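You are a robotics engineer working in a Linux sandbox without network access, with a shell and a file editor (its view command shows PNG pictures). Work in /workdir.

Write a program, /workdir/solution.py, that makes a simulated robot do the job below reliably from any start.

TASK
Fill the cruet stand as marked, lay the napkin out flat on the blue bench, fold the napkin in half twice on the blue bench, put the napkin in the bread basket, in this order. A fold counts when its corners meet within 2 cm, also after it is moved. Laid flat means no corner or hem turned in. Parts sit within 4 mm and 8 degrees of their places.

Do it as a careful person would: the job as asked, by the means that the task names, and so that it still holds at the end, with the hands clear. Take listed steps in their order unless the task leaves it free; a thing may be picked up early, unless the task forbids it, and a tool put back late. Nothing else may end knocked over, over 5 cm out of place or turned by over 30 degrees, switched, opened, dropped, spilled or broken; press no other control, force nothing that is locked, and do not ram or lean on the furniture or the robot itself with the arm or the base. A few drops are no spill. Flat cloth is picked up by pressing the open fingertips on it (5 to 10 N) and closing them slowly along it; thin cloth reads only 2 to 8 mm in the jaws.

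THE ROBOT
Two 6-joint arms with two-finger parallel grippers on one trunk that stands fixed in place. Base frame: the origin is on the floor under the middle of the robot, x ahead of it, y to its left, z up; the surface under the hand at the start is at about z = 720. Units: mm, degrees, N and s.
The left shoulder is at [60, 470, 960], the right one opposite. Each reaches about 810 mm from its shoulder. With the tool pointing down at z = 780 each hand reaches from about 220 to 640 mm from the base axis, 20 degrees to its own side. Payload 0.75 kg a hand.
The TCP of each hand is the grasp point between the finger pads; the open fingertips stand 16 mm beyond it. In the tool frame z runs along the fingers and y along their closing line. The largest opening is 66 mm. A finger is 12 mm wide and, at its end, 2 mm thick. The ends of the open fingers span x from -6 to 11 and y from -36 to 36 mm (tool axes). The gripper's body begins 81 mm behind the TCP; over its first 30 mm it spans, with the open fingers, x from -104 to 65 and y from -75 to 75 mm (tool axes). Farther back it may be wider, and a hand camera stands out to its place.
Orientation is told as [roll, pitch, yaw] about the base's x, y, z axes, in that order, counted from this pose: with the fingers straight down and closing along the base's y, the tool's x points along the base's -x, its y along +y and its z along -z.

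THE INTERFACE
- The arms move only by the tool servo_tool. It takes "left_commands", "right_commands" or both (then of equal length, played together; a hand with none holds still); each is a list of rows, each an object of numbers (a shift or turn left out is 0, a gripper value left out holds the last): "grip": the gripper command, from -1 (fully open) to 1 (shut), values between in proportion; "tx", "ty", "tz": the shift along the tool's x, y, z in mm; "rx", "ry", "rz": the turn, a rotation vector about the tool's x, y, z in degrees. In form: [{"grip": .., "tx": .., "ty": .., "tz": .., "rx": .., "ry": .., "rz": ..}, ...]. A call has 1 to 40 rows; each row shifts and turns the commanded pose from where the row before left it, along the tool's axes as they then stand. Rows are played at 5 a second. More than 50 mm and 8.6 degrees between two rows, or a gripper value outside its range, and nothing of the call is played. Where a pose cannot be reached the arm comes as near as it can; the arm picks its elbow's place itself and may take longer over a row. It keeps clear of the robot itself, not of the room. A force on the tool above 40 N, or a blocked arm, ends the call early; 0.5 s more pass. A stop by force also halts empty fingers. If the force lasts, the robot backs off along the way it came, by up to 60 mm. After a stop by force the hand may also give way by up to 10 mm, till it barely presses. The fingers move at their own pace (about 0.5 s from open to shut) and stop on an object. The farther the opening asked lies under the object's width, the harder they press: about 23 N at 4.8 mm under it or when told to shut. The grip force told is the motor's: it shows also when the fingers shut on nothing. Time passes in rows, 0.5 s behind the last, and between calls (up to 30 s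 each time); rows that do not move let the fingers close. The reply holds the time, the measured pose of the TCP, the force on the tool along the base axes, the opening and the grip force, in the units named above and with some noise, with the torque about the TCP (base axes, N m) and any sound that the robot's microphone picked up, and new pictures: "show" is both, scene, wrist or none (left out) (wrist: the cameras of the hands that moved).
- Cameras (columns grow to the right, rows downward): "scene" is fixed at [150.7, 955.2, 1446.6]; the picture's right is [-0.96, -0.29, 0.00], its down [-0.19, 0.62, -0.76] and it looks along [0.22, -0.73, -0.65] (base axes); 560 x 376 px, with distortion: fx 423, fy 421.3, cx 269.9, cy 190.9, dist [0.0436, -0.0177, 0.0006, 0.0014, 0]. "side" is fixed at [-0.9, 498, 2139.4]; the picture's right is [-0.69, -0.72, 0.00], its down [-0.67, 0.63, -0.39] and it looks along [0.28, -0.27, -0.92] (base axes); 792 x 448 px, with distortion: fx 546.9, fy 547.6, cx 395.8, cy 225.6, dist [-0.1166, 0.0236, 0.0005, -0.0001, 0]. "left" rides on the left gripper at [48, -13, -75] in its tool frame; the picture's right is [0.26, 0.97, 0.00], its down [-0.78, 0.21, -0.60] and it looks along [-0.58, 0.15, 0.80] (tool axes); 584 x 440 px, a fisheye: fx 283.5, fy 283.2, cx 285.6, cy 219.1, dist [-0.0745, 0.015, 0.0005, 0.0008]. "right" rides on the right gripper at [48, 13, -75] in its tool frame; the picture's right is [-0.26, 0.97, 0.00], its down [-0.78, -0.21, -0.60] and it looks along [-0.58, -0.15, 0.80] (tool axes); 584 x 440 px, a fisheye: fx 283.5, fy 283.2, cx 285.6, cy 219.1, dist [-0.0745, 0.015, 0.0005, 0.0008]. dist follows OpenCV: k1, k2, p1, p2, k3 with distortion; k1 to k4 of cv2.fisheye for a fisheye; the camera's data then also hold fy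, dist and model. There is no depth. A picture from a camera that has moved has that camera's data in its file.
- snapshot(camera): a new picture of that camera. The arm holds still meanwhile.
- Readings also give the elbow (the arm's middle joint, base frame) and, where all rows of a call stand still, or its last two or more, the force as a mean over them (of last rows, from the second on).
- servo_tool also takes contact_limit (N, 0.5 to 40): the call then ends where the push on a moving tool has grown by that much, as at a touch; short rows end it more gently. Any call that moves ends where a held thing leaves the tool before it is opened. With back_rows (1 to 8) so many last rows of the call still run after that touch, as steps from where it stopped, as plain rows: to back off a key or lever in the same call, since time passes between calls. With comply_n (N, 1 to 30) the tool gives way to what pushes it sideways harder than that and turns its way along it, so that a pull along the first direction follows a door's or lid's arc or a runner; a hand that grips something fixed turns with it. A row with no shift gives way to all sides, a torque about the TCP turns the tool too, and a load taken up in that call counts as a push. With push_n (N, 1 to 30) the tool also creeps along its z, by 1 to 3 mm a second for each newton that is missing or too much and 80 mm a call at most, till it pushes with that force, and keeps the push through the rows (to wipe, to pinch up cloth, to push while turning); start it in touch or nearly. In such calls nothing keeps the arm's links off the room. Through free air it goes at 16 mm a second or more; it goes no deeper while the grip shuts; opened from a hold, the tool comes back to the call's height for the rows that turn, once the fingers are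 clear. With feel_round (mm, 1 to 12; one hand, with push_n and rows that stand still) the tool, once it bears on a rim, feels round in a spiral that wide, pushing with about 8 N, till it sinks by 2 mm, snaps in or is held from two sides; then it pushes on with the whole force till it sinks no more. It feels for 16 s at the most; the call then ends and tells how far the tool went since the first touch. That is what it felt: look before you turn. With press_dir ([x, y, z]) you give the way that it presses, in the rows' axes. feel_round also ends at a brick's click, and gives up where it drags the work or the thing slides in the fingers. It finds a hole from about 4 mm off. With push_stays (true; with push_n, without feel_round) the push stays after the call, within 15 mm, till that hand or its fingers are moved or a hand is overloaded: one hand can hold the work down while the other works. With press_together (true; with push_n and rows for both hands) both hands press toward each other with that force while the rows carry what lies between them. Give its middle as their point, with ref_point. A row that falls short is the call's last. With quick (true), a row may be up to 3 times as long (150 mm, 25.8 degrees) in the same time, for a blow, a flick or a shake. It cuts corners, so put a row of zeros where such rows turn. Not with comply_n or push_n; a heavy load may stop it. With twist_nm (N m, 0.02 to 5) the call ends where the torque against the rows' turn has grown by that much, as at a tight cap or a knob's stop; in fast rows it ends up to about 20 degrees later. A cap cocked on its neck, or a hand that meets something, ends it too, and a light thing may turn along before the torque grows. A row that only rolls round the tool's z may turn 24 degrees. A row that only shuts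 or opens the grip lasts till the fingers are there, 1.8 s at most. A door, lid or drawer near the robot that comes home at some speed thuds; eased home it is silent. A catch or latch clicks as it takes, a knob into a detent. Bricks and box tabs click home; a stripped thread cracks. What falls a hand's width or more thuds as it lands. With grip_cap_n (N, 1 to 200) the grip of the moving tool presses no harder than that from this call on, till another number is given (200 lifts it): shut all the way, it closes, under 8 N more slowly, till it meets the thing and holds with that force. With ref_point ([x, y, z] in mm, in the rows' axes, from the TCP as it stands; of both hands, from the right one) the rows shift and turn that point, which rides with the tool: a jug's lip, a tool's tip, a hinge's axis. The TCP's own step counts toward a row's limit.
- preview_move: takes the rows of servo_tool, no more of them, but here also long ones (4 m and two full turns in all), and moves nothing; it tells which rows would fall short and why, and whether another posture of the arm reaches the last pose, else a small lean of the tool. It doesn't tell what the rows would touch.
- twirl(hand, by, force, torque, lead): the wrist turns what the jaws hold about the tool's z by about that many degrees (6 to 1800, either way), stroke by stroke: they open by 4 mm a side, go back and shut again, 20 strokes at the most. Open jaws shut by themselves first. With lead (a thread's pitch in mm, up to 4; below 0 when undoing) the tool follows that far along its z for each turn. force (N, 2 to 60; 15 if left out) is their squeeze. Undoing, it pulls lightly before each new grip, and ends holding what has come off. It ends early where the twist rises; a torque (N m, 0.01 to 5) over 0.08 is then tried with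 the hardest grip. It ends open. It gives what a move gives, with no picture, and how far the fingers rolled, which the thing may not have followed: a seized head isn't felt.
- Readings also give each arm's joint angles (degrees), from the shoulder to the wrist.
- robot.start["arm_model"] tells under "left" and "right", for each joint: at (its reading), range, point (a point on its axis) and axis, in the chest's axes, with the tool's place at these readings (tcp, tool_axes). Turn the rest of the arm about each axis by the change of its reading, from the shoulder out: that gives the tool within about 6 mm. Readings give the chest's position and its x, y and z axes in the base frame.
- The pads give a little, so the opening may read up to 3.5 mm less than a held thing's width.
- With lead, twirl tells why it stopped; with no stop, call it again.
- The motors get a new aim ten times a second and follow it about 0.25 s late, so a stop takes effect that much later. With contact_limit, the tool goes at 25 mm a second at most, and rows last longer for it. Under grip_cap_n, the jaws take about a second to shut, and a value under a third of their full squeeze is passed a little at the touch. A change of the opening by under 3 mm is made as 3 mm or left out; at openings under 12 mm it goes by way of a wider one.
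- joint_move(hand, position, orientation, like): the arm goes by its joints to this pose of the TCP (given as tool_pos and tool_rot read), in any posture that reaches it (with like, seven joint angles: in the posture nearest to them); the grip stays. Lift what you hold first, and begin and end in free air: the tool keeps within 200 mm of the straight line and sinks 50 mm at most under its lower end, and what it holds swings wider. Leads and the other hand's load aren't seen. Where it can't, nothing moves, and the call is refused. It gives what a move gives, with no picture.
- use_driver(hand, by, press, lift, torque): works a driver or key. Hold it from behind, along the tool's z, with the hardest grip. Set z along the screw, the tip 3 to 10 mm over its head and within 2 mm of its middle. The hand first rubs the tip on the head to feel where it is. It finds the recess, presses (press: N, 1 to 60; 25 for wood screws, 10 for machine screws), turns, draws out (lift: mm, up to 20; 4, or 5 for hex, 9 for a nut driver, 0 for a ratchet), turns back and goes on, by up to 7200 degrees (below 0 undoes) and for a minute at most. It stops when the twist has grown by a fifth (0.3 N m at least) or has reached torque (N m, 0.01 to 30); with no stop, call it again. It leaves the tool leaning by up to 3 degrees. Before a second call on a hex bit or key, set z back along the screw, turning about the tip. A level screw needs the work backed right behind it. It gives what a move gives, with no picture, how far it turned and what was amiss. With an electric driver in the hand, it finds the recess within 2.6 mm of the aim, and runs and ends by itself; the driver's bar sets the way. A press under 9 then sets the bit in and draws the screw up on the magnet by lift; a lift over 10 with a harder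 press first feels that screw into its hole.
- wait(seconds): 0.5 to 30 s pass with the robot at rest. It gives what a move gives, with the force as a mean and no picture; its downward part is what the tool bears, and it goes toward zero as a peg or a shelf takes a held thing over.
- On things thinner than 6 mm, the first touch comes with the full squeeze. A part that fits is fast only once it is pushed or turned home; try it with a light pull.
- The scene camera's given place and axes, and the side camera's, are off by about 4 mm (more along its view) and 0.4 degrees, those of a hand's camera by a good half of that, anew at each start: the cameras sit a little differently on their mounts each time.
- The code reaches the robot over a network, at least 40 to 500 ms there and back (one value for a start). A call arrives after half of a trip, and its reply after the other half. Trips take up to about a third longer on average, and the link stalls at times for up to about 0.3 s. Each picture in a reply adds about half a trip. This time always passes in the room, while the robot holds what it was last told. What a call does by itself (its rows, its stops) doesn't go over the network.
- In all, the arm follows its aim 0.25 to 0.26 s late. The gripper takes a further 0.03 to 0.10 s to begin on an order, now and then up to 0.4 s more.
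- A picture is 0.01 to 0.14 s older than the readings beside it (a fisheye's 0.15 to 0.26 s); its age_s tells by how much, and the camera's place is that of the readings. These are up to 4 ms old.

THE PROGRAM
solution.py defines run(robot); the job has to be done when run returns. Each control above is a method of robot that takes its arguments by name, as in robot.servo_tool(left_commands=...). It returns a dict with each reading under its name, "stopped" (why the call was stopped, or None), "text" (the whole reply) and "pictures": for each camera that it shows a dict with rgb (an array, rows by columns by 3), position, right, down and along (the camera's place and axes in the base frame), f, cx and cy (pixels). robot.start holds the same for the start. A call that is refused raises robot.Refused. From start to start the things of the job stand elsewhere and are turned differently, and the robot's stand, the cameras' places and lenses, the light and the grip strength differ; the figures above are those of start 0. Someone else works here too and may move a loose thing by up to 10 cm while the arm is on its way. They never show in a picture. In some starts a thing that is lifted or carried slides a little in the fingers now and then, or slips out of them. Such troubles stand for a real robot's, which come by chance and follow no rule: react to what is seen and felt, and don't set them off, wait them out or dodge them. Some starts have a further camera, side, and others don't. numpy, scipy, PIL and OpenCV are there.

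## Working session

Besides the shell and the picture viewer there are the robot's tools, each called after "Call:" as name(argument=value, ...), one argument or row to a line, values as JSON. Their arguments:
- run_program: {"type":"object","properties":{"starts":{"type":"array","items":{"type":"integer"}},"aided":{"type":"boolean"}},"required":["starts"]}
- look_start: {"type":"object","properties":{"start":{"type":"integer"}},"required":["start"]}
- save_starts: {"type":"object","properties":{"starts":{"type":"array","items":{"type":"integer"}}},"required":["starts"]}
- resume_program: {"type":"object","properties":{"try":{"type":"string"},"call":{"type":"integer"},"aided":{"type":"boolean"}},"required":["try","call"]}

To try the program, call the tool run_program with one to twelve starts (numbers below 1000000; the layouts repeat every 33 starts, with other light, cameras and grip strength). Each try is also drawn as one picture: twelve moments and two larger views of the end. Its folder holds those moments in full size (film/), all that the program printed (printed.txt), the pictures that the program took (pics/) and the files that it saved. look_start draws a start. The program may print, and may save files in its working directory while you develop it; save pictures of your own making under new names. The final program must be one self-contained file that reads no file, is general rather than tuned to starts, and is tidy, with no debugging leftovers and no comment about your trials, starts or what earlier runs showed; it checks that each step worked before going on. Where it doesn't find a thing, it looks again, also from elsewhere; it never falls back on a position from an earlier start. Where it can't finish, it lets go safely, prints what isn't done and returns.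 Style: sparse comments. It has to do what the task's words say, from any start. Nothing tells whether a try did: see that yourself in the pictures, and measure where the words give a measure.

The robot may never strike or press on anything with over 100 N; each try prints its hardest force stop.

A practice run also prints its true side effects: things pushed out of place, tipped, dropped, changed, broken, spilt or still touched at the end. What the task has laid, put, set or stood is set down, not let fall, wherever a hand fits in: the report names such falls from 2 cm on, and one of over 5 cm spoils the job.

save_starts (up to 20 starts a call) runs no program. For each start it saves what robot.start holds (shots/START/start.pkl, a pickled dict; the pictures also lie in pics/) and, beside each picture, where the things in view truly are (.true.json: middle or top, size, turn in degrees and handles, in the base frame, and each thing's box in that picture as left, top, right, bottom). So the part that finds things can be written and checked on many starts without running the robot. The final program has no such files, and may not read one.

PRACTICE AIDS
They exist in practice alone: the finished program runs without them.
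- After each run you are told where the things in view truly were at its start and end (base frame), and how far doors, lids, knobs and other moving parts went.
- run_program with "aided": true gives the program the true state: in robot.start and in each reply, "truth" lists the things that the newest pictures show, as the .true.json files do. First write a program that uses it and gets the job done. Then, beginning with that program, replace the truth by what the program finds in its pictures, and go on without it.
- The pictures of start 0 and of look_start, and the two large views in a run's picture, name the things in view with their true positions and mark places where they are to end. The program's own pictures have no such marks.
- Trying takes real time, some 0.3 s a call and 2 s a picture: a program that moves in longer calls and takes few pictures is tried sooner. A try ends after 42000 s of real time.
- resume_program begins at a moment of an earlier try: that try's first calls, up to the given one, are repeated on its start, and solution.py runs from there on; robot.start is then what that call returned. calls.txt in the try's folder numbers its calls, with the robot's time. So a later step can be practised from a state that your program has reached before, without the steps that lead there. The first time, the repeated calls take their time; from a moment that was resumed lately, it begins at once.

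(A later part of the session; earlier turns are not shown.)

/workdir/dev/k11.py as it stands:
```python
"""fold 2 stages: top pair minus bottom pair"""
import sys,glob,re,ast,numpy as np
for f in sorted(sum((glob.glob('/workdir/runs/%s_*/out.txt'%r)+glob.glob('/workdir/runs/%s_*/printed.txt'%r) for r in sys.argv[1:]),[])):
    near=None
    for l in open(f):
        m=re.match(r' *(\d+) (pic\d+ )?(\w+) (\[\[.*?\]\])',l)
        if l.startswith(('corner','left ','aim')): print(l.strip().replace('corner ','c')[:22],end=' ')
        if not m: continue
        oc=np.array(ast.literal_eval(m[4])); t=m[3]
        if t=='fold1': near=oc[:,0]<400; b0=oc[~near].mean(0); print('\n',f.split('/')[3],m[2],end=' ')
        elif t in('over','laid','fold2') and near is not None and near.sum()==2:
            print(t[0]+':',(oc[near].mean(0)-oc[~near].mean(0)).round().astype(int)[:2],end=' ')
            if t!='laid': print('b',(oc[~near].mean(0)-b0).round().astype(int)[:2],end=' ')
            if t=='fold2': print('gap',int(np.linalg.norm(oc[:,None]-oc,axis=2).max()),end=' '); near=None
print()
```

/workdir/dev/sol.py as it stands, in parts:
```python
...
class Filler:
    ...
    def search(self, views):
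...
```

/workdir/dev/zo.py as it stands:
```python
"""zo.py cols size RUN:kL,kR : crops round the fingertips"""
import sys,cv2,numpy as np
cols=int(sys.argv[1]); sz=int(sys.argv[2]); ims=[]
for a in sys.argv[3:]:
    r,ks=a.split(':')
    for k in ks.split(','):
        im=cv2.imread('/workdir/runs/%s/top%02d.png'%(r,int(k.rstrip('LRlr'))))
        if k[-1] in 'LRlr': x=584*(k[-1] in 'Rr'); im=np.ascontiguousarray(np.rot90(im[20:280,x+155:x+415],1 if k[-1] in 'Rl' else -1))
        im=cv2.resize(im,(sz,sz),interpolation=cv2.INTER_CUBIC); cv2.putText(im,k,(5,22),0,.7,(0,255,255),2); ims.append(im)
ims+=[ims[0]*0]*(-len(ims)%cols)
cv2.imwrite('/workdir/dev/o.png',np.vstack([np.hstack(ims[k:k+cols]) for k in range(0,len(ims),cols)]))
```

Call:
run_program(
  starts=[53,54,55,56,57,58],
  aided=true,
)

```text
start 53: the program ran to its end; ended at 1467 s after 971 calls; force stops 0; side effects: cs basket was pushed out of place; picture: runs/137_start53/film.png
truly, at the start (base frame, mm): cruet stand middle [289.0, 350.0, 798.0], turned 98.0 degrees; oil flask middle [360.0, 490.0, 783.0], turned -86.0 degrees; vinegar flask middle [530.0, 246.0, 783.0], turned -123.0 degrees; salt shaker middle [694.0, 393.0, 752.0], turned -141.0 degrees; pepper shaker middle [583.0, 477.0, 752.0], turned 135.0 degrees; toothpick pot middle [526.0, 394.0, 753.0], turned -72.0 degrees; napkin middle [440.0, 75.0, 741.0], its own corners [[372.0, 81.0, 721.0], [461.0, -17.0, 722.0], [467.0, 107.0, 757.0], [420.0, 201.0, 722.0]], 23% lying open; blue bench top [440.0, 60.0, 720.0], turned -90.0 degrees; bread basket top [355.0, -260.0, 726.0], turned -90.0 degrees; bread basket middle [355.0, -260.0, 735.0], turned -90.0 degrees
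truly, at the end (base frame, mm): cruet stand middle [316.0, 351.0, 798.0], turned 97.0 degrees; oil flask middle [293.0, 304.0, 791.0], turned 15.0 degrees; vinegar flask middle [281.0, 391.0, 791.0], turned -146.0 degrees; salt shaker middle [359.0, 301.0, 760.0], turned 63.0 degrees; pepper shaker middle [343.0, 412.0, 760.0], turned 53.0 degrees; toothpick pot middle [352.0, 356.0, 761.0], turned 116.0 degrees; napkin middle [402.0, -21.0, 723.0], its own corners [[533.0, -192.0, 721.0], [549.0, 123.0, 721.0], [356.0, 160.0, 721.0], [355.0, -151.0, 721.0]], 73% lying open; blue bench top [440.0, 60.0, 720.0], turned -90.0 degrees; bread basket top [388.0, -378.0, 726.0], turned -91.0 degrees; bread basket middle [388.0, -378.0, 735.0], turned -91.0 degrees

start 54: the program ran to its end; ended at 1572 s after 1020 calls; force stops 0; side effects: cs basket was pushed out of place; picture: runs/137_start54/film.png
truly, at the start (base frame, mm): cruet stand middle [289.0, 441.0, 798.0], turned -108.0 degrees; oil flask middle [505.0, 657.0, 783.0], turned -168.0 degrees; vinegar flask middle [484.0, 366.0, 783.0], turned 94.0 degrees; salt shaker middle [361.0, 605.0, 752.0], turned 120.0 degrees; pepper shaker middle [633.0, 440.0, 752.0], turned 163.0 degrees; toothpick pot middle [479.0, 454.0, 753.0], turned -8.0 degrees; napkin middle [388.0, 86.0, 742.0], its own corners [[332.0, 115.0, 721.0], [365.0, 0.0, 722.0], [460.0, 110.0, 757.0], [402.0, 195.0, 722.0]], 21% lying open; blue bench top [440.0, 160.0, 720.0], turned -90.0 degrees; bread basket top [355.0, -160.0, 726.0], turned -90.0 degrees; bread basket middle [355.0, -160.0, 735.0], turned -90.0 degrees
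truly, at the end (base frame, mm): cruet stand middle [317.0, 441.0, 798.0], turned -108.0 degrees; oil flask middle [356.0, 473.0, 791.0], turned 101.0 degrees; vinegar flask middle [329.0, 391.0, 791.0], turned 142.0 degrees; salt shaker middle [300.0, 505.0, 760.0], turned 104.0 degrees; pepper shaker middle [265.0, 398.0, 760.0], turned -162.0 degrees; toothpick pot middle [283.0, 453.0, 761.0], turned -31.0 degrees; napkin middle [518.0, 8.0, 722.0], its own corners [[355.0, -145.0, 736.0], [374.0, 152.0, 721.0], [646.0, 136.0, 729.0], [681.0, -156.0, 721.0]], 91% lying open; blue bench top [440.0, 160.0, 720.0], turned -90.0 degrees; bread basket top [381.0, -376.0, 726.0], turned -90.0 degrees; bread basket middle [381.0, -376.0, 735.0], turned -90.0 degrees

start 55: the program ran to its end; ended at 1461 s after 944 calls; force stops 0; side effects: cs basket was pushed out of place; picture: runs/137_start55/film.png
truly, at the start (base frame, mm): cruet stand middle [325.0, 454.0, 798.0], turned -77.0 degrees; oil flask middle [640.0, 503.0, 783.0], turned -10.0 degrees; vinegar flask middle [465.0, 436.0, 783.0], turned 59.0 degrees; salt shaker middle [573.0, 415.0, 752.0], turned -125.0 degrees; pepper shaker middle [656.0, 270.0, 752.0], turned -42.0 degrees; toothpick pot middle [508.0, 271.0, 753.0], turned -76.0 degrees; napkin middle [447.0, 136.0, 743.0], its own corners [[385.0, 169.0, 721.0], [441.0, 52.0, 721.0], [537.0, 51.0, 721.0], [415.0, 263.0, 721.0]], 24% lying open; blue bench top [490.0, 110.0, 720.0], turned -90.0 degrees; bread basket top [405.0, -210.0, 726.0], turned -90.0 degrees; bread basket middle [405.0, -210.0, 735.0], turned -90.0 degrees
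truly, at the end (base frame, mm): cruet stand middle [335.0, 450.0, 798.0], turned -79.0 degrees; oil flask middle [354.0, 498.0, 791.0], turned -59.0 degrees; vinegar flask middle [372.0, 413.0, 791.0], turned 143.0 degrees; salt shaker middle [289.0, 498.0, 760.0], turned -146.0 degrees; pepper shaker middle [311.0, 388.0, 760.0], turned 64.0 degrees; toothpick pot middle [299.0, 444.0, 761.0], turned -9.0 degrees; napkin middle [463.0, 105.0, 732.0], its own corners [[472.0, 67.0, 721.0], [541.0, 246.0, 721.0], [365.0, 56.0, 721.0], [300.0, 7.0, 736.0]], 33% lying open; blue bench top [490.0, 110.0, 720.0], turned -90.0 degrees; bread basket top [406.0, -377.0, 726.0], turned -90.0 degrees; bread basket middle [406.0, -377.0, 735.0], turned -90.0 degrees

start 56: the program ran to its end; ended at 1579 s after 1123 calls; force stops 0; side effects: cs basket was pushed out of place; picture: runs/137_start56/film.png
truly, at the start (base frame, mm): cruet stand middle [240.0, 260.0, 798.0], turned -90.0 degrees; oil flask middle [394.0, 182.0, 783.0], turned -85.0 degrees; vinegar flask middle [578.0, 88.0, 783.0], turned -154.0 degrees; salt shaker middle [311.0, 137.0, 752.0], turned -176.0 degrees; pepper shaker middle [453.0, 267.0, 752.0], turned -155.0 degrees; toothpick pot middle [228.0, 380.0, 753.0], turned 179.0 degrees; napkin middle [264.0, -36.0, 740.0], its own corners [[205.0, -43.0, 721.0], [315.0, -115.0, 724.0], [262.0, -32.0, 775.0], [201.0, 74.0, 721.0]], 16% lying open; blue bench top [390.0, -40.0, 720.0], turned -90.0 degrees; bread basket top [305.0, -360.0, 726.0], turned -90.0 degrees; bread basket middle [305.0, -360.0, 735.0], turned -90.0 degrees; leaflet middle [773.0, -56.0, 903.0], turned -90.0 degrees
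truly, at the end (base frame, mm): cruet stand middle [309.0, 338.0, 798.0], turned -89.0 degrees; oil flask middle [336.0, 382.0, 791.0], turned -107.0 degrees; vinegar flask middle [338.0, 295.0, 791.0], turned -71.0 degrees; salt shaker middle [272.0, 395.0, 760.0], turned -168.0 degrees; pepper shaker middle [273.0, 282.0, 760.0], turned -119.0 degrees; toothpick pot middle [272.0, 337.0, 761.0], turned -21.0 degrees; napkin middle [405.0, -3.0, 722.0], its own corners [[565.0, -168.0, 725.0], [245.0, -163.0, 722.0], [243.0, 159.0, 721.0], [569.0, 154.0, 724.0]], 95% lying open; blue bench top [390.0, -40.0, 720.0], turned -90.0 degrees; bread basket top [391.0, -372.0, 726.0], turned -89.0 degrees; bread basket middle [391.0, -372.0, 735.0], turned -89.0 degrees

start 57: the program ran to its end; ended at 1450 s after 1131 calls; force stops 0; side effects: cs basket was pushed out of place; picture: runs/137_start57/film.png
truly, at the start (base frame, mm): cruet stand middle [310.0, 429.0, 798.0], turned -79.0 degrees; oil flask middle [583.0, 368.0, 783.0], turned -14.0 degrees; vinegar flask middle [528.0, 150.0, 783.0], turned 104.0 degrees; salt shaker middle [391.0, 595.0, 752.0], turned -174.0 degrees; pepper shaker middle [608.0, 289.0, 752.0], turned -12.0 degrees; toothpick pot middle [489.0, 459.0, 753.0], turned 44.0 degrees; napkin middle [383.0, 69.0, 743.0], its own corners [[336.0, 69.0, 721.0], [389.0, -36.0, 723.0], [382.0, 26.0, 774.0], [378.0, 215.0, 721.0]], 21% lying open; blue bench top [390.0, 110.0, 720.0], turned -90.0 degrees; bread basket top [305.0, -210.0, 726.0], turned -90.0 degrees; bread basket middle [305.0, -210.0, 735.0], turned -90.0 degrees
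truly, at the end (base frame, mm): cruet stand middle [309.0, 430.0, 798.0], turned -78.0 degrees; oil flask middle [327.0, 477.0, 791.0], turned -41.0 degrees; vinegar flask middle [345.0, 395.0, 791.0], turned -157.0 degrees; salt shaker middle [263.0, 479.0, 760.0], turned 118.0 degrees; pepper shaker middle [285.0, 369.0, 760.0], turned 22.0 degrees; toothpick pot middle [273.0, 422.0, 761.0], turned 73.0 degrees; napkin middle [483.0, 6.0, 725.0], its own corners [[561.0, -52.0, 738.0], [551.0, -79.0, 721.0], [558.0, -74.0, 721.0], [556.0, -66.0, 731.0]], 25% lying open; blue bench top [390.0, 110.0, 720.0], turned -90.0 degrees; bread basket top [383.0, -369.0, 726.0], turned -89.0 degrees; bread basket middle [383.0, -369.0, 735.0], turned -89.0 degrees

start 58: the program ran to its end; ended at 1536 s after 1195 calls; force stops 0; side effects: cs basket was pushed out of place; picture: runs/137_start58/film.png
truly, at the start (base frame, mm): cruet stand middle [235.0, 291.0, 798.0], turned -98.0 degrees; oil flask middle [522.0, 340.0, 783.0], turned -96.0 degrees; vinegar flask middle [394.0, 320.0, 783.0], turned 91.0 degrees; salt shaker middle [391.0, 450.0, 752.0], turned -144.0 degrees; pepper shaker middle [560.0, 130.0, 752.0], turned 76.0 degrees; toothpick pot middle [538.0, 219.0, 753.0], turned -83.0 degrees; napkin middle [336.0, -31.0, 740.0], its own corners [[283.0, 10.0, 721.0], [321.0, -122.0, 722.0], [381.0, -7.0, 741.0], [367.0, 107.0, 723.0]], 22% lying open; blue bench top [390.0, 10.0, 720.0], turned -90.0 degrees; bread basket top [305.0, -310.0, 726.0], turned -90.0 degrees; bread basket middle [305.0, -310.0, 735.0], turned -90.0 degrees
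truly, at the end (base frame, mm): cruet stand middle [305.0, 345.0, 798.0], turned -96.0 degrees; oil flask middle [337.0, 385.0, 791.0], turned -137.0 degrees; vinegar flask middle [327.0, 298.0, 791.0], turned -116.0 degrees; salt shaker middle [274.0, 406.0, 760.0], turned -159.0 degrees; pepper shaker middle [262.0, 294.0, 760.0], turned 146.0 degrees; toothpick pot middle [268.0, 349.0, 761.0], turned -38.0 degrees; napkin middle [396.0, -17.0, 726.0], its own corners [[473.0, 33.0, 737.0], [501.0, 25.0, 721.0], [501.0, 19.0, 726.0], [494.0, 33.0, 724.0]], 25% lying open; blue bench top [390.0, 10.0, 720.0], turned -90.0 degrees; bread basket top [389.0, -371.0, 726.0], turned -90.0 degrees; bread basket middle [389.0, -371.0, 735.0], turned -90.0 degrees
```

```bash
cd /workdir/dev; cat > rep.sh <<'E'
for d in ../runs/$1_start*; do echo -n "${d##*start} "; grep -E "^(lag |left [-0-9]|clamp |under |mouth|mishap|SEATED|overh)|overhangs|RESULT .*(crooked|open)|JUDGE" $d/out.txt | sed -E 's/^off.*overhangs/\n  OV/; s/^overhangs/\n  OV/; s/([0-9]\.[0-9])[0-9]+/\1/g; s/mishap the napkin.s/!/; s/mishap the/!/; s/the .*//; s/clamp ([0-9.]+) .*/C\1/; s/mouth \[.*\]/\n     M/; s/under /u/; s/lag /L/; s/RESULT/R/; s/ +/ /g' | tr '\n' ' ' | sed -E 's/ +M /\n     M /g; s/ +OV/\n  OV/g'; echo; done | cut -c1-330
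E
bash rep.sh 137; python3 k11.py 137 | grep o: | cut -c1-200; python3 k12.py 137 | cut -c1-250
```

```text
53 SEATED oil 1 z728 t0 | vin 2 z728 t0 | too 1 z728 t0 | sal 1 z728 t0 | pep 2 z728 t0
  OV [0.1 1.7] R fold1 6 True  JUDGE [[0.0, 0.0], [1.2, 0.0], [0.1, 5.1], [1.7, 0.0]] 5.3 ! hem was not found 
54 SEATED oil 1 z728 t0 | vin 1 z728 t0 | too 1 z728 t0 | sal 0 z728 t0 | pep 1 z728 t0
  OV [-7.5 5.2] R fold1 18 True  JUDGE [[0.0, 0.0], [16.5, 15.7], [1.0, 23.1], [5.2, 0.0]] 23.4
     M 56.9 6.0 C1.7 u0.0 C1.7 L12 -3.1 L5 1.5 L-2 4.9 u0.0 left 19.1 R fold2 35 True  ! second fold is crooked 
55 SEATED oil 1 z728 t0 | vin 1 z728 t0 | too 1 z728 t0 | sal 0 z728 t0 | pep 1 z728 t0
  OV [ 2.3 -0.3] R fold1 13 True  JUDGE [[0.0, 0.0], [0.0, 0.0], [2.3, 2.0], [0.0, 0.0]] 3.1
     M 52.0 10.5 C2.0 u0.0 C1.5 L12 -1.2 L5 1.9 L-2 6.1 u0.0 left -5.3 R fold2 26 True  JUDGE [[23.5, 5.0], [23.5, 0.0], [1.3, 6.4], [3.6, 8.4]] 23.1 R turned 35 True  ! folds came open 
56 SEATED oil 1 z728 t0 | vin 1 z728 t0 | too 1 z728 t0 | sal 1 z728 t0 | pep 0 z728 t0
  OV [-5.2 -0.4] R fold1 38 False  ! first fold is crooked
  OV [ -0.6 -11.8] ! midline was not caught
  OV [ 2. -21.5] ! midline was not caught 
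57 SEATED oil 1 z728 t0 | vin 1 z728 t0 | too 1 z728 t0 | sal 2 z728 t0 | pep 1 z728 t0
  OV [-0.4 2.4] R fold1 9 True  JUDGE [[0.0, 0.0], [0.0, 7.0], [2.0, 5.2], [2.4, 0.0]] 7.4
     M 63.8 4.3 C1.8 u0.0 C1.6 L12 0.3 L5 0.4 L-2 5.4 u0.0 left 16.2 R fold2 37 True  ! second fold is crooked
  OV [-0.9 -0.6] R fold1 13 True  JUDGE [[0.0, 0.0], [0.0, 10.0], [3.1, 7.5], [0.0, 0.0]] 10.0
     M 49.1 4.9 C1.6 u0.0 C2.1 L12 -3.2 L5 0.4 L-2 4.4 u0.0 left -4.5 R fold2 33 True  ! second fold is crooked 
58 SEATED oil 1 z728 t0 | vin 1 z728 t0 | too 1 z728 t0 | sal 1 z728 t0 | pep 0 z728 t0
  OV [-0.1 0.4] R fold1 18 True  JUDGE [[0.0, 0.0], [1.0, 0.0], [0.0, 0.0], [0.4, 0.0]] 1.0
     M 68.8 8.5 C1.6 u0.5 R fold1 17 True  JUDGE [[0.0, 0.0], [1.0, 1.0], [0.0, 0.8], [0.4, 0.0]] 1.4
     M 64.3 -2.4 ! hem was not found
  OV [-1.7 -0.4] R fold1 9 True  JUDGE [[0.0, 0.0], [1.9, 1.1], [1.0, 0.9], [0.0, 0.0]] 2.2
     M 60.2 11.0 C1.9 u0.0 C1.6 L12 -2.3 L5 -0.2 L-2 -0.1 L-9 -1.1 L-16 1.8 R fold1 11 True  JUDGE [[0.0, 0.0], [3.0, 0.0], [1.1, 1.1], [0.0, 0.0]] 3.0
     M 61.6 11.4 C1.9 u0.0 C1.6 L12 -1.5 L5 -1.3 L-2 -2.1 L-9 -1.8 L-16 0.4 R fold1 9 True  JUDGE [[0.0, 0.0], [4.1, 0.0], [1.0, 1.1], [0.0, 0.0]] 4.1
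     M 53.2 9.3 C2.8 u0.0 C2.2 L12 -1.3 L5 2.3 L-2 5.2 u0.0 left 6.4 R fold2 25 True  JUDGE [[17.8, 0.7], [21.9, 0.7], [0.0, 0.0], [1.0, 1.1]] 22.0 R turned 33 True  ! folds came open 
 137_start54 pic11  c[5.5 6. ] c[ 0.5 29.5] c[-6.   4.5] left 19.12393210996990 o: [-12  13] b [-4 -1] c[10.  16.5] c[8. 6.] l: [-6 13] l: [-6 12] f: [0 5] b [-2 -4] gap 35 aim 131 0.99 aim 119 0.96 a
 137_start55 pic17  c[2. 0.] c[ 3.5 24.5] c[-1.5 -3.5] left -5.32552731901834 o: [-8 20] b [-8 -1] c[ 4.5 -4.5] c[16.   0.5] l: [-12  19] l: [-10  20] f: [-5 10] b [-8 -3] gap 26 aim 128 0.98 aim 107 
 137_start57 pic16  c[3.5 2. ] c[ 2.5 21.5] c[-5.5  1. ] left 16.21404041242141 o: [-17  12] b [-7 -2] c[ 4.5 -2.5] c[8.5 1.5] l: [-12  12] l: [-10  10] f: [-2  3] b [-6 -2] gap 36 
 137_start57 pic43  c[3.  3.5] c[ 3.5 23.5] c[-4.   5.5] left -4.59728495697397 o: [-2 30] b [-18  -6] c[7.5 0. ] c[18.  -5.5] l: [-4 32] l: [-5 32] f: [ 4 18] b [-18  -7] gap 33 aim 123 0.78 aim 104 
 137_start58 pic44  c[1.  6.5] c[ 5. 35.] c[-5.  13.5] left 6.458826516717492 o: [-13  18] b [-13  -2] c[ 8.  -1.5] c[11.   1.5] l: [-10  17] l: [-6 17] f: [ 2 13] b [-13  -2] gap 24 
137_start53
 23 T44 S73 S96 s96 s97 s97 |F 48 28 S46 S49 S49 T36 S47 S64   S92   U92   F73
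      * *12   8   8   8   8  1                                1-29 u1-20 +1-18
          1  *1   1   1   1  1         *                       5-9   5-9 *1-18
          4  *2   2   3   2  3         *                   *  *3-9   3-9  1-14
          1   1   1   1   1  1                         *     *5-20  5-20  1-14
137_start54
 21 T28 S38   S70    U69    S93  U93 |F 24 37 S46 S47 S54 T35 S43 S36 T32 S67    S90   U89   s90  s93  s91
          *    *1     u1      1    1  1                 *                         *1     1     1    1    1
               *2      2     *3    3  1                         +   *         +14-35 14-35 14-36 7-42 9-36
            28-26 u24-10 +18-10   u7 18                                         1-38 u1-37  1-34 1-26 1-32
             1-39   1-31   1-15 1-15 13                 *       *   +   *   +     14    14    14   17   16
137_start55
 24 T39  S77   U77 S99    S88    U88 S96 S96 |F 23 23 T33
      *   *9     8  13 *22-44 u20-45   9 *12 12          
           1     1  *1      1      1   1  *4  5          
           2     2  *5      6      5  *6   8  1          
        1-81 u1-83  19     *6      6  *1   1  1          
137_start56
 16 T31 S28 S41 S47 S94 |F 48 59 S93 s97  S94 s97   86  s97   81 S96 S97 S98 S98 S97 S95
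          *   *      *2  1         4   5 5-13   5 4-16    4 4-20   4   4   4   4   4   4
                      1  1         1   1   *2   3    1    3    1  *1  *1  *1  *1  *1  *1
      *           *   3  2        *4   4   *4   4    4    4    4  *2  *2  *2  *2  *2  *2
                  *  *7  1        *1   3    5   5 4-16 6-10 4-20   5   5   5   5   5   5
137_start57
 21 T28 S55 S96 S96 S96 |F 25 33 S36 S34 S47   S89   U89 S96  U96 s96 s97 s96 S97 |F 25
          *  *6  *5  *6  1                    1-10    u1   5 u2-9   2   2   2  +1  1   
              1   1   1  1                   +1-10     1   3    3   1   1   1  *1  1   
      *       1   4   4  5         +         *6-13  6-13  *4    4   5   5   5   5  1   
             *4  *1  *1  1         +   *   * 10-13 10-13  *1    1   1   2   2   1  1   
137_start58
 22 T44 S51  S94 s97 s97 |F |F 48 38 S57 S97 S98 |F |F |F 25
      *        1   1   1  4  4            12  *6  9 12  9   
            1-14   1   1  1  1             3  *4  7  7  7   
              *1   4   6  1  1            *1   1  1  1  1   
              *1   1   1  2  2            *5   5  1  1  1   
```

```bash
cd /workdir/dev; cat > k28.py <<'E'
"""corners through fold 2, ordered N1 N2 F1 F2 (by index), relative to the far pair's mean at fold1"""
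import sys,glob,re,ast,numpy as np
for f in sorted(sum((glob.glob('/workdir/runs/%s*/out.txt'%r) for r in sys.argv[1:]),[])):
    near=None; buf=[]
    for l in open(f):
        m=re.search(r'(\d+) (pic\d+ )?(\w+) (\[\[.*?\]\])',l)
        if l.startswith(('tips','left ')): buf.append('        '+re.sub(r'array|\s+',' ',l)[:90])
        if not m or m[3] in('JUDGE','pinched'): continue
        oc=np.array(ast.literal_eval(m[4])); t=m[3]
        if oc.shape!=(4,3): continue
        if t=='fold1': near=np.argsort(oc[:,0]>400,kind='stable'); buf=[f.split('/')[3]+' '+m[2]]
        if near is None: continue
        o=oc[near]; buf.append('%-8s%s  N %s  F %s  NF %s'%(t,' '.join('%4d%5d%3d |'%tuple(p) for p in o),(o[1]-o[0])[:2],(o[3]-o[2])[:2],(o[:2].mean(0)-o[2:].mean(0))[:2].round().astype(int)))
        if t in('fold2','turned','stowed'): print('\n'.join(buf)); buf=[]
        if t=='look': near=None
E
python3 k28.py 137_start55 137_start57 137_start58
```

```text
137_start55 pic17 
fold1    239  -69  1 |  237  -75  5 |  572  -76  1 |  565  -77 12 |  N [-2 -6]  F [-7 -1]  NF [-330    4]
arched   254  -69  1 |  252  -75  5 |  568  -78  1 |  560  -78 12 |  N [-2 -6]  F [-8  0]  NF [-311    6]
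under    261  -71  3 |  254  -73 11 |  568  -78  1 |  560  -78 12 |  N [-7 -2]  F [-8  0]  NF [-306    6]
slid     247  -62 12 |  241  -62 23 |  568  -78  1 |  560  -78 12 |  N [-6  0]  F [-8  0]  NF [-320   16]
clamped  246  -65 11 |  241  -71 20 |  568  -78  1 |  560  -78 12 |  N [-5 -6]  F [-8  0]  NF [-320   10]
lifted   260  -66 51 |  255  -71 62 |  568  -78  1 |  560  -78 12 |  N [-5 -5]  F [-8  0]  NF [-306   10]
under    245  -62 15 |  241  -67 26 |  568  -78  1 |  560  -78 12 |  N [-4 -5]  F [-8  0]  NF [-321   14]
clamped  245  -62 15 |  240  -67 25 |  568  -78  1 |  560  -78 12 |  N [-5 -5]  F [-8  0]  NF [-322   14]
lifted   272  -64 75 |  266  -70 85 |  568  -78  1 |  559  -78 13 |  N [-6 -6]  F [-9  0]  NF [-294   11]
        left -5.325527319018347 
over     552  -51 46 |  553  -64 51 |  566  -78  1 |  555  -77 15 |  N [  1 -13]  F [-11   1]  NF [-8 20]
        tips [ ([ 0. , 3.4, -0.2]),  ([ 0.6, 0.4, -0.1])] 
laid     548  -52 38 |  549  -65 42 |  566  -78  1 |  555  -77 15 |  N [  1 -13]  F [-11   1]  NF [-12  19]
laid     550  -53 25 |  551  -65 30 |  566  -78  1 |  554  -79 16 |  N [  1 -12]  F [-12  -1]  NF [-10  20]
fold2    563  -58  9 |  549  -80  9 |  566  -78  1 |  556  -81 12 |  N [-14 -22]  F [-10  -3]  NF [-5 10]
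turned   464   53  6 |  492   32  6 |  493   53  1 |  495   42 13 |  N [ 28 -21]  F [  2 -11]  NF [-16  -5]
137_start57 pic16 
fold1    232  -66  1 |  239  -71  5 |  571  -83  1 |  570  -82  1 |  N [ 7 -5]  F [-1  1]  NF [-335   14]
arched   250  -70  1 |  255  -74  4 |  568  -84  1 |  568  -84  1 |  N [ 5 -4]  F [0 0]  NF [-316   12]
under    254  -71  3 |  258  -72 12 |  567  -85  1 |  567  -84  1 |  N [ 4 -1]  F [0 1]  NF [-311   13]
slid     233  -64  4 |  240  -61 22 |  567  -86  1 |  566  -85  1 |  N [7 3]  F [-1  1]  NF [-330   23]
clamped  235  -66 12 |  246  -69 23 |  567  -86  1 |  566  -85  1 |  N [11 -3]  F [-1  1]  NF [-326   18]
lifted   248  -67 55 |  259  -71 65 |  567  -86  1 |  566  -85  1 |  N [11 -4]  F [-1  1]  NF [-313   16]
under    236  -65 19 |  246  -69 30 |  567  -86  1 |  566  -85  1 |  N [10 -4]  F [-1  1]  NF [-326   18]
clamped  236  -65 19 |  246  -69 30 |  567  -86  1 |  566  -85  1 |  N [10 -4]  F [-1  1]  NF [-326   18]
lifted   259  -66 78 |  269  -69 89 |  566  -86  1 |  566  -85  1 |  N [10 -3]  F [0 1]  NF [-302   18]
        left 16.21404041242141 
over     553  -65 55 |  540  -80 54 |  563  -85  1 |  564  -84  1 |  N [-13 -15]  F [1 1]  NF [-17  12]
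        tips [ ([1.8, 3.4, 1.2]),  ([1.5, 1. , 1.9])] 
laid     559  -66 49 |  545  -80 48 |  563  -85  1 |  564  -84  1 |  N [-14 -14]  F [1 1]  NF [-12  12]
laid     561  -67 34 |  547  -81 33 |  564  -85  2 |  564  -84  1 |  N [-14 -14]  F [0 1]  NF [-10  10]
fold2    573  -68  7 |  550  -96  1 |  564  -85  1 |  564  -85  1 |  N [-23 -28]  F [0 0]  NF [-2  3]
137_start57 pic43 
fold1    233  -65  1 |  246  -68  1 |  568  -76  1 |  575  -71  1 |  N [13 -3]  F [7 5]  NF [-332    7]
arched   250  -67  1 |  260  -71  1 |  563  -78  1 |  571  -73  1 |  N [10 -4]  F [8 5]  NF [-312    6]
under    266  -70  0 |  272  -64 11 |  563  -78  1 |  571  -73  1 |  N [6 6]  F [8 5]  NF [-298    8]
slid     248  -71  0 |  246  -64 13 |  560  -81  1 |  567  -76  1 |  N [-2  7]  F [7 5]  NF [-316   11]
clamped  249  -68  0 |  244  -64 14 |  557  -82  1 |  565  -78  1 |  N [-5  4]  F [8 4]  NF [-314   14]
lifted   253  -68 31 |  257  -67 52 |  558  -82  1 |  565  -78  1 |  N [4 1]  F [7 4]  NF [-306   12]
under    241  -65  1 |  243  -63 20 |  557  -82  1 |  565  -78  1 |  N [2 2]  F [8 4]  NF [-319   16]
clamped  241  -65  1 |  243  -63 19 |  557  -82  1 |  565  -78  1 |  N [2 2]  F [8 4]  NF [-319   16]
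lifted   264  -57 53 |  269  -62 80 |  553  -83  1 |  561  -79  1 |  N [ 5 -5]  F [8 4]  NF [-290   22]
        left -4.597284956973974 
over     554  -41 56 |  549  -58 51 |  549  -82  1 |  557  -78  1 |  N [ -5 -17]  F [8 4]  NF [-2 30]
        tips [ ([2.6, 1.5, 0.3]),  ([-1.7, 0.9, 2.1])] 
laid     551  -37 48 |  546  -60 44 |  549  -82  1 |  557  -78  1 |  N [ -5 -23]  F [8 4]  NF [-4 32]
laid     551  -38 33 |  545  -60 29 |  549  -83  1 |  557  -78  1 |  N [ -6 -22]  F [8 5]  NF [-5 32]
fold2    560  -56 18 |  555  -70 11 |  550  -83  1 |  557  -78  1 |  N [ -5 -14]  F [7 5]  NF [ 4 18]
137_start58 pic44 
fold1    229  -72  1 |  226  -73  9 |  561  -74  1 |  558  -76  7 |  N [-3 -1]  F [-3 -2]  NF [-332    2]
arched   243  -75  1 |  239  -75  3 |  557  -76  1 |  553  -78  7 |  N [-4  0]  F [-4 -2]  NF [-314    2]
under    246  -72  9 |  241  -73 12 |  557  -76  1 |  553  -78  7 |  N [-5 -1]  F [-4 -2]  NF [-312    4]
slid     237  -71  9 |  231  -71 12 |  557  -76  1 |  553  -79  6 |  N [-6  0]  F [-4 -3]  NF [-321    6]
clamped  240  -70 11 |  235  -73 14 |  557  -76  1 |  553  -79  6 |  N [-5 -3]  F [-4 -3]  NF [-318    6]
lifted   252  -74 52 |  247  -77 54 |  557  -76  1 |  553  -79  6 |  N [-5 -3]  F [-4 -3]  NF [-306    2]
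under    240  -70 15 |  235  -73 18 |  557  -76  1 |  553  -79  6 |  N [-5 -3]  F [-4 -3]  NF [-318    6]
clamped  240  -69 15 |  234  -73 18 |  557  -76  1 |  553  -79  6 |  N [-6 -4]  F [-4 -3]  NF [-318    6]
lifted   263  -71 76 |  257  -71 76 |  555  -76  1 |  551  -79  6 |  N [-6  0]  F [-4 -3]  NF [-293    6]
        left 6.458826516717492 
over     533  -58 45 |  534  -61 46 |  549  -76  1 |  544  -79  6 |  N [ 1 -3]  F [-5 -3]  NF [-13  18]
        tips [ ([2.7, 4.1, 0.8]),  ([ 3.9, -0. , -0.6])] 
laid     536  -59 38 |  537  -62 39 |  549  -76  1 |  544  -79  6 |  N [ 1 -3]  F [-5 -3]  NF [-10  17]
laid     539  -59 24 |  540  -61 25 |  549  -76  1 |  543  -78 11 |  N [ 1 -2]  F [-6 -2]  NF [-6 17]
fold2    546  -59 19 |  550  -70  5 |  549  -76  1 |  544  -79  7 |  N [  4 -11]  F [-5 -3]  NF [ 2 13]
turned   473   30 17 |  494   29  4 |  501   21  1 |  501   15  6 |  N [21 -1]  F [ 0 -6]  NF [-18  12]
```

```bash
cd /workdir/dev; python3 k28.py 135 136_start52 131 133 | grep -E "^(1|fold|turned|stowed|over|laid)" | awk '{ if ($1=="laid" && p=="over") {p="x"; next}; if ($1=="laid" && p=="turned") next; if ($1=="turned"&&p=="turned") next; p=$1; print}'; grep -h -o "fold (array.*" ../runs/137*/out.txt | cut -c1-150
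```

```text
135_start35 pic4 
fold1    241  -72  3 |  243  -75  4 |  571  -76  4 |  578  -78  2 |  N [ 2 -3]  F [ 7 -2]  NF [-332    4]
over     563  -58 46 |  554  -67 51 |  560  -79  4 |  566  -81  2 |  N [-9 -9]  F [ 6 -2]  NF [-4 18]
laid     571  -64 26 |  561  -75 30 |  560  -79  6 |  566  -82  2 |  N [-10 -11]  F [ 6 -3]  NF [ 3 11]
fold2    573  -89  2 |  571  -94  1 |  560  -80  2 |  566  -82  1 |  N [-2 -5]  F [ 6 -2]  NF [  9 -10]
turned   489   44  1 |  497   40  1 |  480   32  2 |  483   38  1 |  N [ 8 -4]  F [3 6]  NF [12  7]
135_start35 pic26 
fold1    234  -55  1 |  245  -68  3 |  575  -78  1 |  570  -74  1 |  N [ 11 -13]  F [-5  4]  NF [-333   14]
over     553  -56 51 |  540  -70 54 |  560  -81  1 |  555  -77  1 |  N [-13 -14]  F [-5  4]  NF [-11  16]
laid     555  -60 31 |  545  -77 31 |  554  -63  1 |  550  -62  1 |  N [-10 -17]  F [-4  1]  NF [-2 -6]
fold2    570  -71  3 |  545 -104  3 |  554  -71  1 |  550  -68  0 |  N [-25 -33]  F [-4  3]  NF [  6 -18]
135_start41 pic7 
fold1    247  -78  6 |  251  -71  5 |  583  -60  1 |  581  -71  1 |  N [4 7]  F [ -2 -11]  NF [-333   -9]
over     563  -68 52 |  566  -58 40 |  569  -65  1 |  566  -75  1 |  N [ 3 10]  F [ -3 -10]  NF [-3  7]
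laid     569  -70 33 |  572  -61 23 |  569  -65  1 |  566  -77  1 |  N [3 9]  F [ -3 -12]  NF [3 6]
fold2    571  -81  7 |  571  -72  3 |  569  -65  1 |  566  -77  1 |  N [0 9]  F [ -3 -12]  NF [ 4 -6]
turned   505    1  7 |  496    5  3 |  491    7  1 |  501   -1  1 |  N [-9  4]  F [10 -8]  NF [4 0]
stowed   477 -297 12 |  469 -293  8 |  460 -288  7 |  473 -297  7 |  N [-8  4]  F [13 -9]  NF [ 6 -2]
135_start41 pic27 
fold1    241  -75  1 |  247  -64  4 |  579  -73  1 |  572  -78  1 |  N [ 6 11]  F [-7 -5]  NF [-332    6]
over     564  -67 52 |  563  -42 35 |  565  -75  1 |  557  -80  1 |  N [-1 25]  F [-8 -5]  NF [ 2 23]
laid     567  -93 26 |  558  -75 14 |  564  -76  1 |  557  -81  1 |  N [-9 18]  F [-7 -5]  NF [ 2 -6]
fold2    571 -103  6 |  561  -81  3 |  565  -76  1 |  558  -81  1 |  N [-10  22]  F [-7 -5]  NF [  4 -14]
135_start41 pic41 
fold1    258  -69  1 |  245  -66  3 |  578  -61  1 |  568  -71  1 |  N [-13   3]  F [-10 -10]  NF [-322   -2]
over     548  -56 44 |  571  -48 47 |  566  -62  1 |  558  -73  3 |  N [23  8]  F [ -8 -11]  NF [-2 16]
laid     548  -78 22 |  571  -71 25 |  566  -65  2 |  561  -74  1 |  N [23  7]  F [-5 -9]  NF [-4 -5]
fold2    558  -87 10 |  579  -82  4 |  567  -64  1 |  560  -74  1 |  N [21  5]  F [ -7 -10]  NF [  5 -16]
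turned   512  -15  8 |  519    4  1 |  494    0  1 |  500  -11  1 |  N [ 7 19]  F [  6 -11]  NF [18  0]
stowed   463 -291 13 |  466 -282 16 |  444 -282  9 |  453 -282  7 |  N [3 9]  F [9 0]  NF [16 -4]
stowed   463 -126 13 |  465 -116 16 |  444 -116  9 |  452 -117  7 |  N [ 2 10]  F [ 8 -1]  NF [16 -4]
135_start60 pic5 
fold1    246  -65  1 |  246  -65  6 |  575  -87  1 |  577  -86  1 |  N [0 0]  F [2 1]  NF [-330   22]
over     555  -60 43 |  565  -75 51 |  554  -95  2 |  555  -97  1 |  N [ 10 -15]  F [ 1 -2]  NF [ 6 28]
laid     552  -89 31 |  561 -100 27 |  555  -94  2 |  554  -98  1 |  N [  9 -11]  F [-1 -4]  NF [2 2]
fold2    493 -104  9 |  572 -120  1 |  555  -95  2 |  554  -98  0 |  N [ 79 -16]  F [-1 -3]  NF [-22 -16]
135_start60 pic29 
fold1    256  -61 17 |  258  -57  1 |  592  -59  3 |  585  -61  3 |  N [2 4]  F [-7 -2]  NF [-332    1]
over     573  -61 50 |  569  -54 54 |  578  -62  3 |  572  -64  3 |  N [-4  7]  F [-6 -2]  NF [-4  6]
laid     574  -57 28 |  569  -50 32 |  579  -60  3 |  572  -64  2 |  N [-5  7]  F [-7 -4]  NF [-4  8]
fold2    574  -73  1 |  572  -66 16 |  579  -60  1 |  574  -64  1 |  N [-2  7]  F [-5 -4]  NF [-4 -8]
turned   479   46  1 |  470   36  9 |  471   41  1 |  474   36  1 |  N [ -9 -10]  F [ 3 -5]  NF [2 2]
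stowed   459 -265  7 |  457 -285 13 |  454 -280  7 |  457 -289  7 |  N [ -2 -20]  F [ 3 -9]  NF [ 2 10]
stowed   374 -204  7 |  373 -224 13 |  369 -218  7 |  373 -228  7 |  N [ -1 -20]  F [  4 -10]  NF [2 9]
136_start52 pic24 
fold1    242  -57  1 |  249  -63 15 |  577  -79  5 |  572  -75  1 |  N [ 7 -6]  F [-5  4]  NF [-329   17]
over     578  -61 46 |  559  -71 46 |  570  -80  5 |  566  -76  1 |  N [-19 -10]  F [-4  4]  NF [ 0 12]
laid     584  -66 25 |  564  -74 26 |  572  -80  1 |  567  -77  1 |  N [-20  -8]  F [-5  3]  NF [4 8]
fold2    590  -73  9 |  574  -80  1 |  572  -80  2 |  567  -77  1 |  N [-16  -7]  F [-5  3]  NF [12  2]
turned   487   35  8 |  491   20  1 |  491   18  1 |  487   14  1 |  N [  4 -15]  F [-4 -4]  NF [ 0 12]
stowed   459 -283 15 |  472 -281  7 |  463 -296  7 |  461 -301  7 |  N [13  2]  F [-2 -5]  NF [ 4 16]
stowed   429 -173 15 |  441 -173  7 |  433 -187  7 |  430 -192  7 |  N [12  0]  F [-3 -5]  NF [ 4 16]
fold (array([420.,  60.]), 0, array([0., 1.]), 60) [(94, 0), (94, 0)]
fold (array([420.,  60.]), 0, array([0., 1.]), 60) [(87, 0), (87, 0)]
fold (array([415.,  60.]), 0, array([0., 1.]), 60) [(89, 0), (89, 0)]
fold (array([420.,  60.]), 0, array([0., 1.]), 60) [(88, 0), (88, 0)]
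fold (array([420.,  60.]), 0, array([0., 1.]), 60) [(93, 0), (93, 0)]
fold (array([420.,  60.]), 0, array([0., 1.]), 60) [(90, 0), (90, 0)]
fold (array([415.,  60.]), 0, array([0., 1.]), 60) [(90, 0), (90, 0)]
fold (array([415.,  60.]), 0, array([0., 1.]), 60) [(90, 0), (90, 0)]
fold (array([420.,  60.]), 0, array([0., 1.]), 60) [(88, 0), (88, 0)]
fold (array([415.,  60.]), 0, array([0., 1.]), 60) [(89, 0), (89, 0)]
```

```bash
cd /workdir; cd dev; python3 zo.py 4 400 137_start57:16R,17R,18R,19R,20R,21L,22R,22L,23R,24R,25R,25L 2>&1 | tail -2
```

```text
cv2.error: OpenCV(4.12.0) /io/opencv/modules/imgproc/src/resize.cpp:4208: error: (-215:Assertion failed) !ssize.empty() in function 'resize'
```

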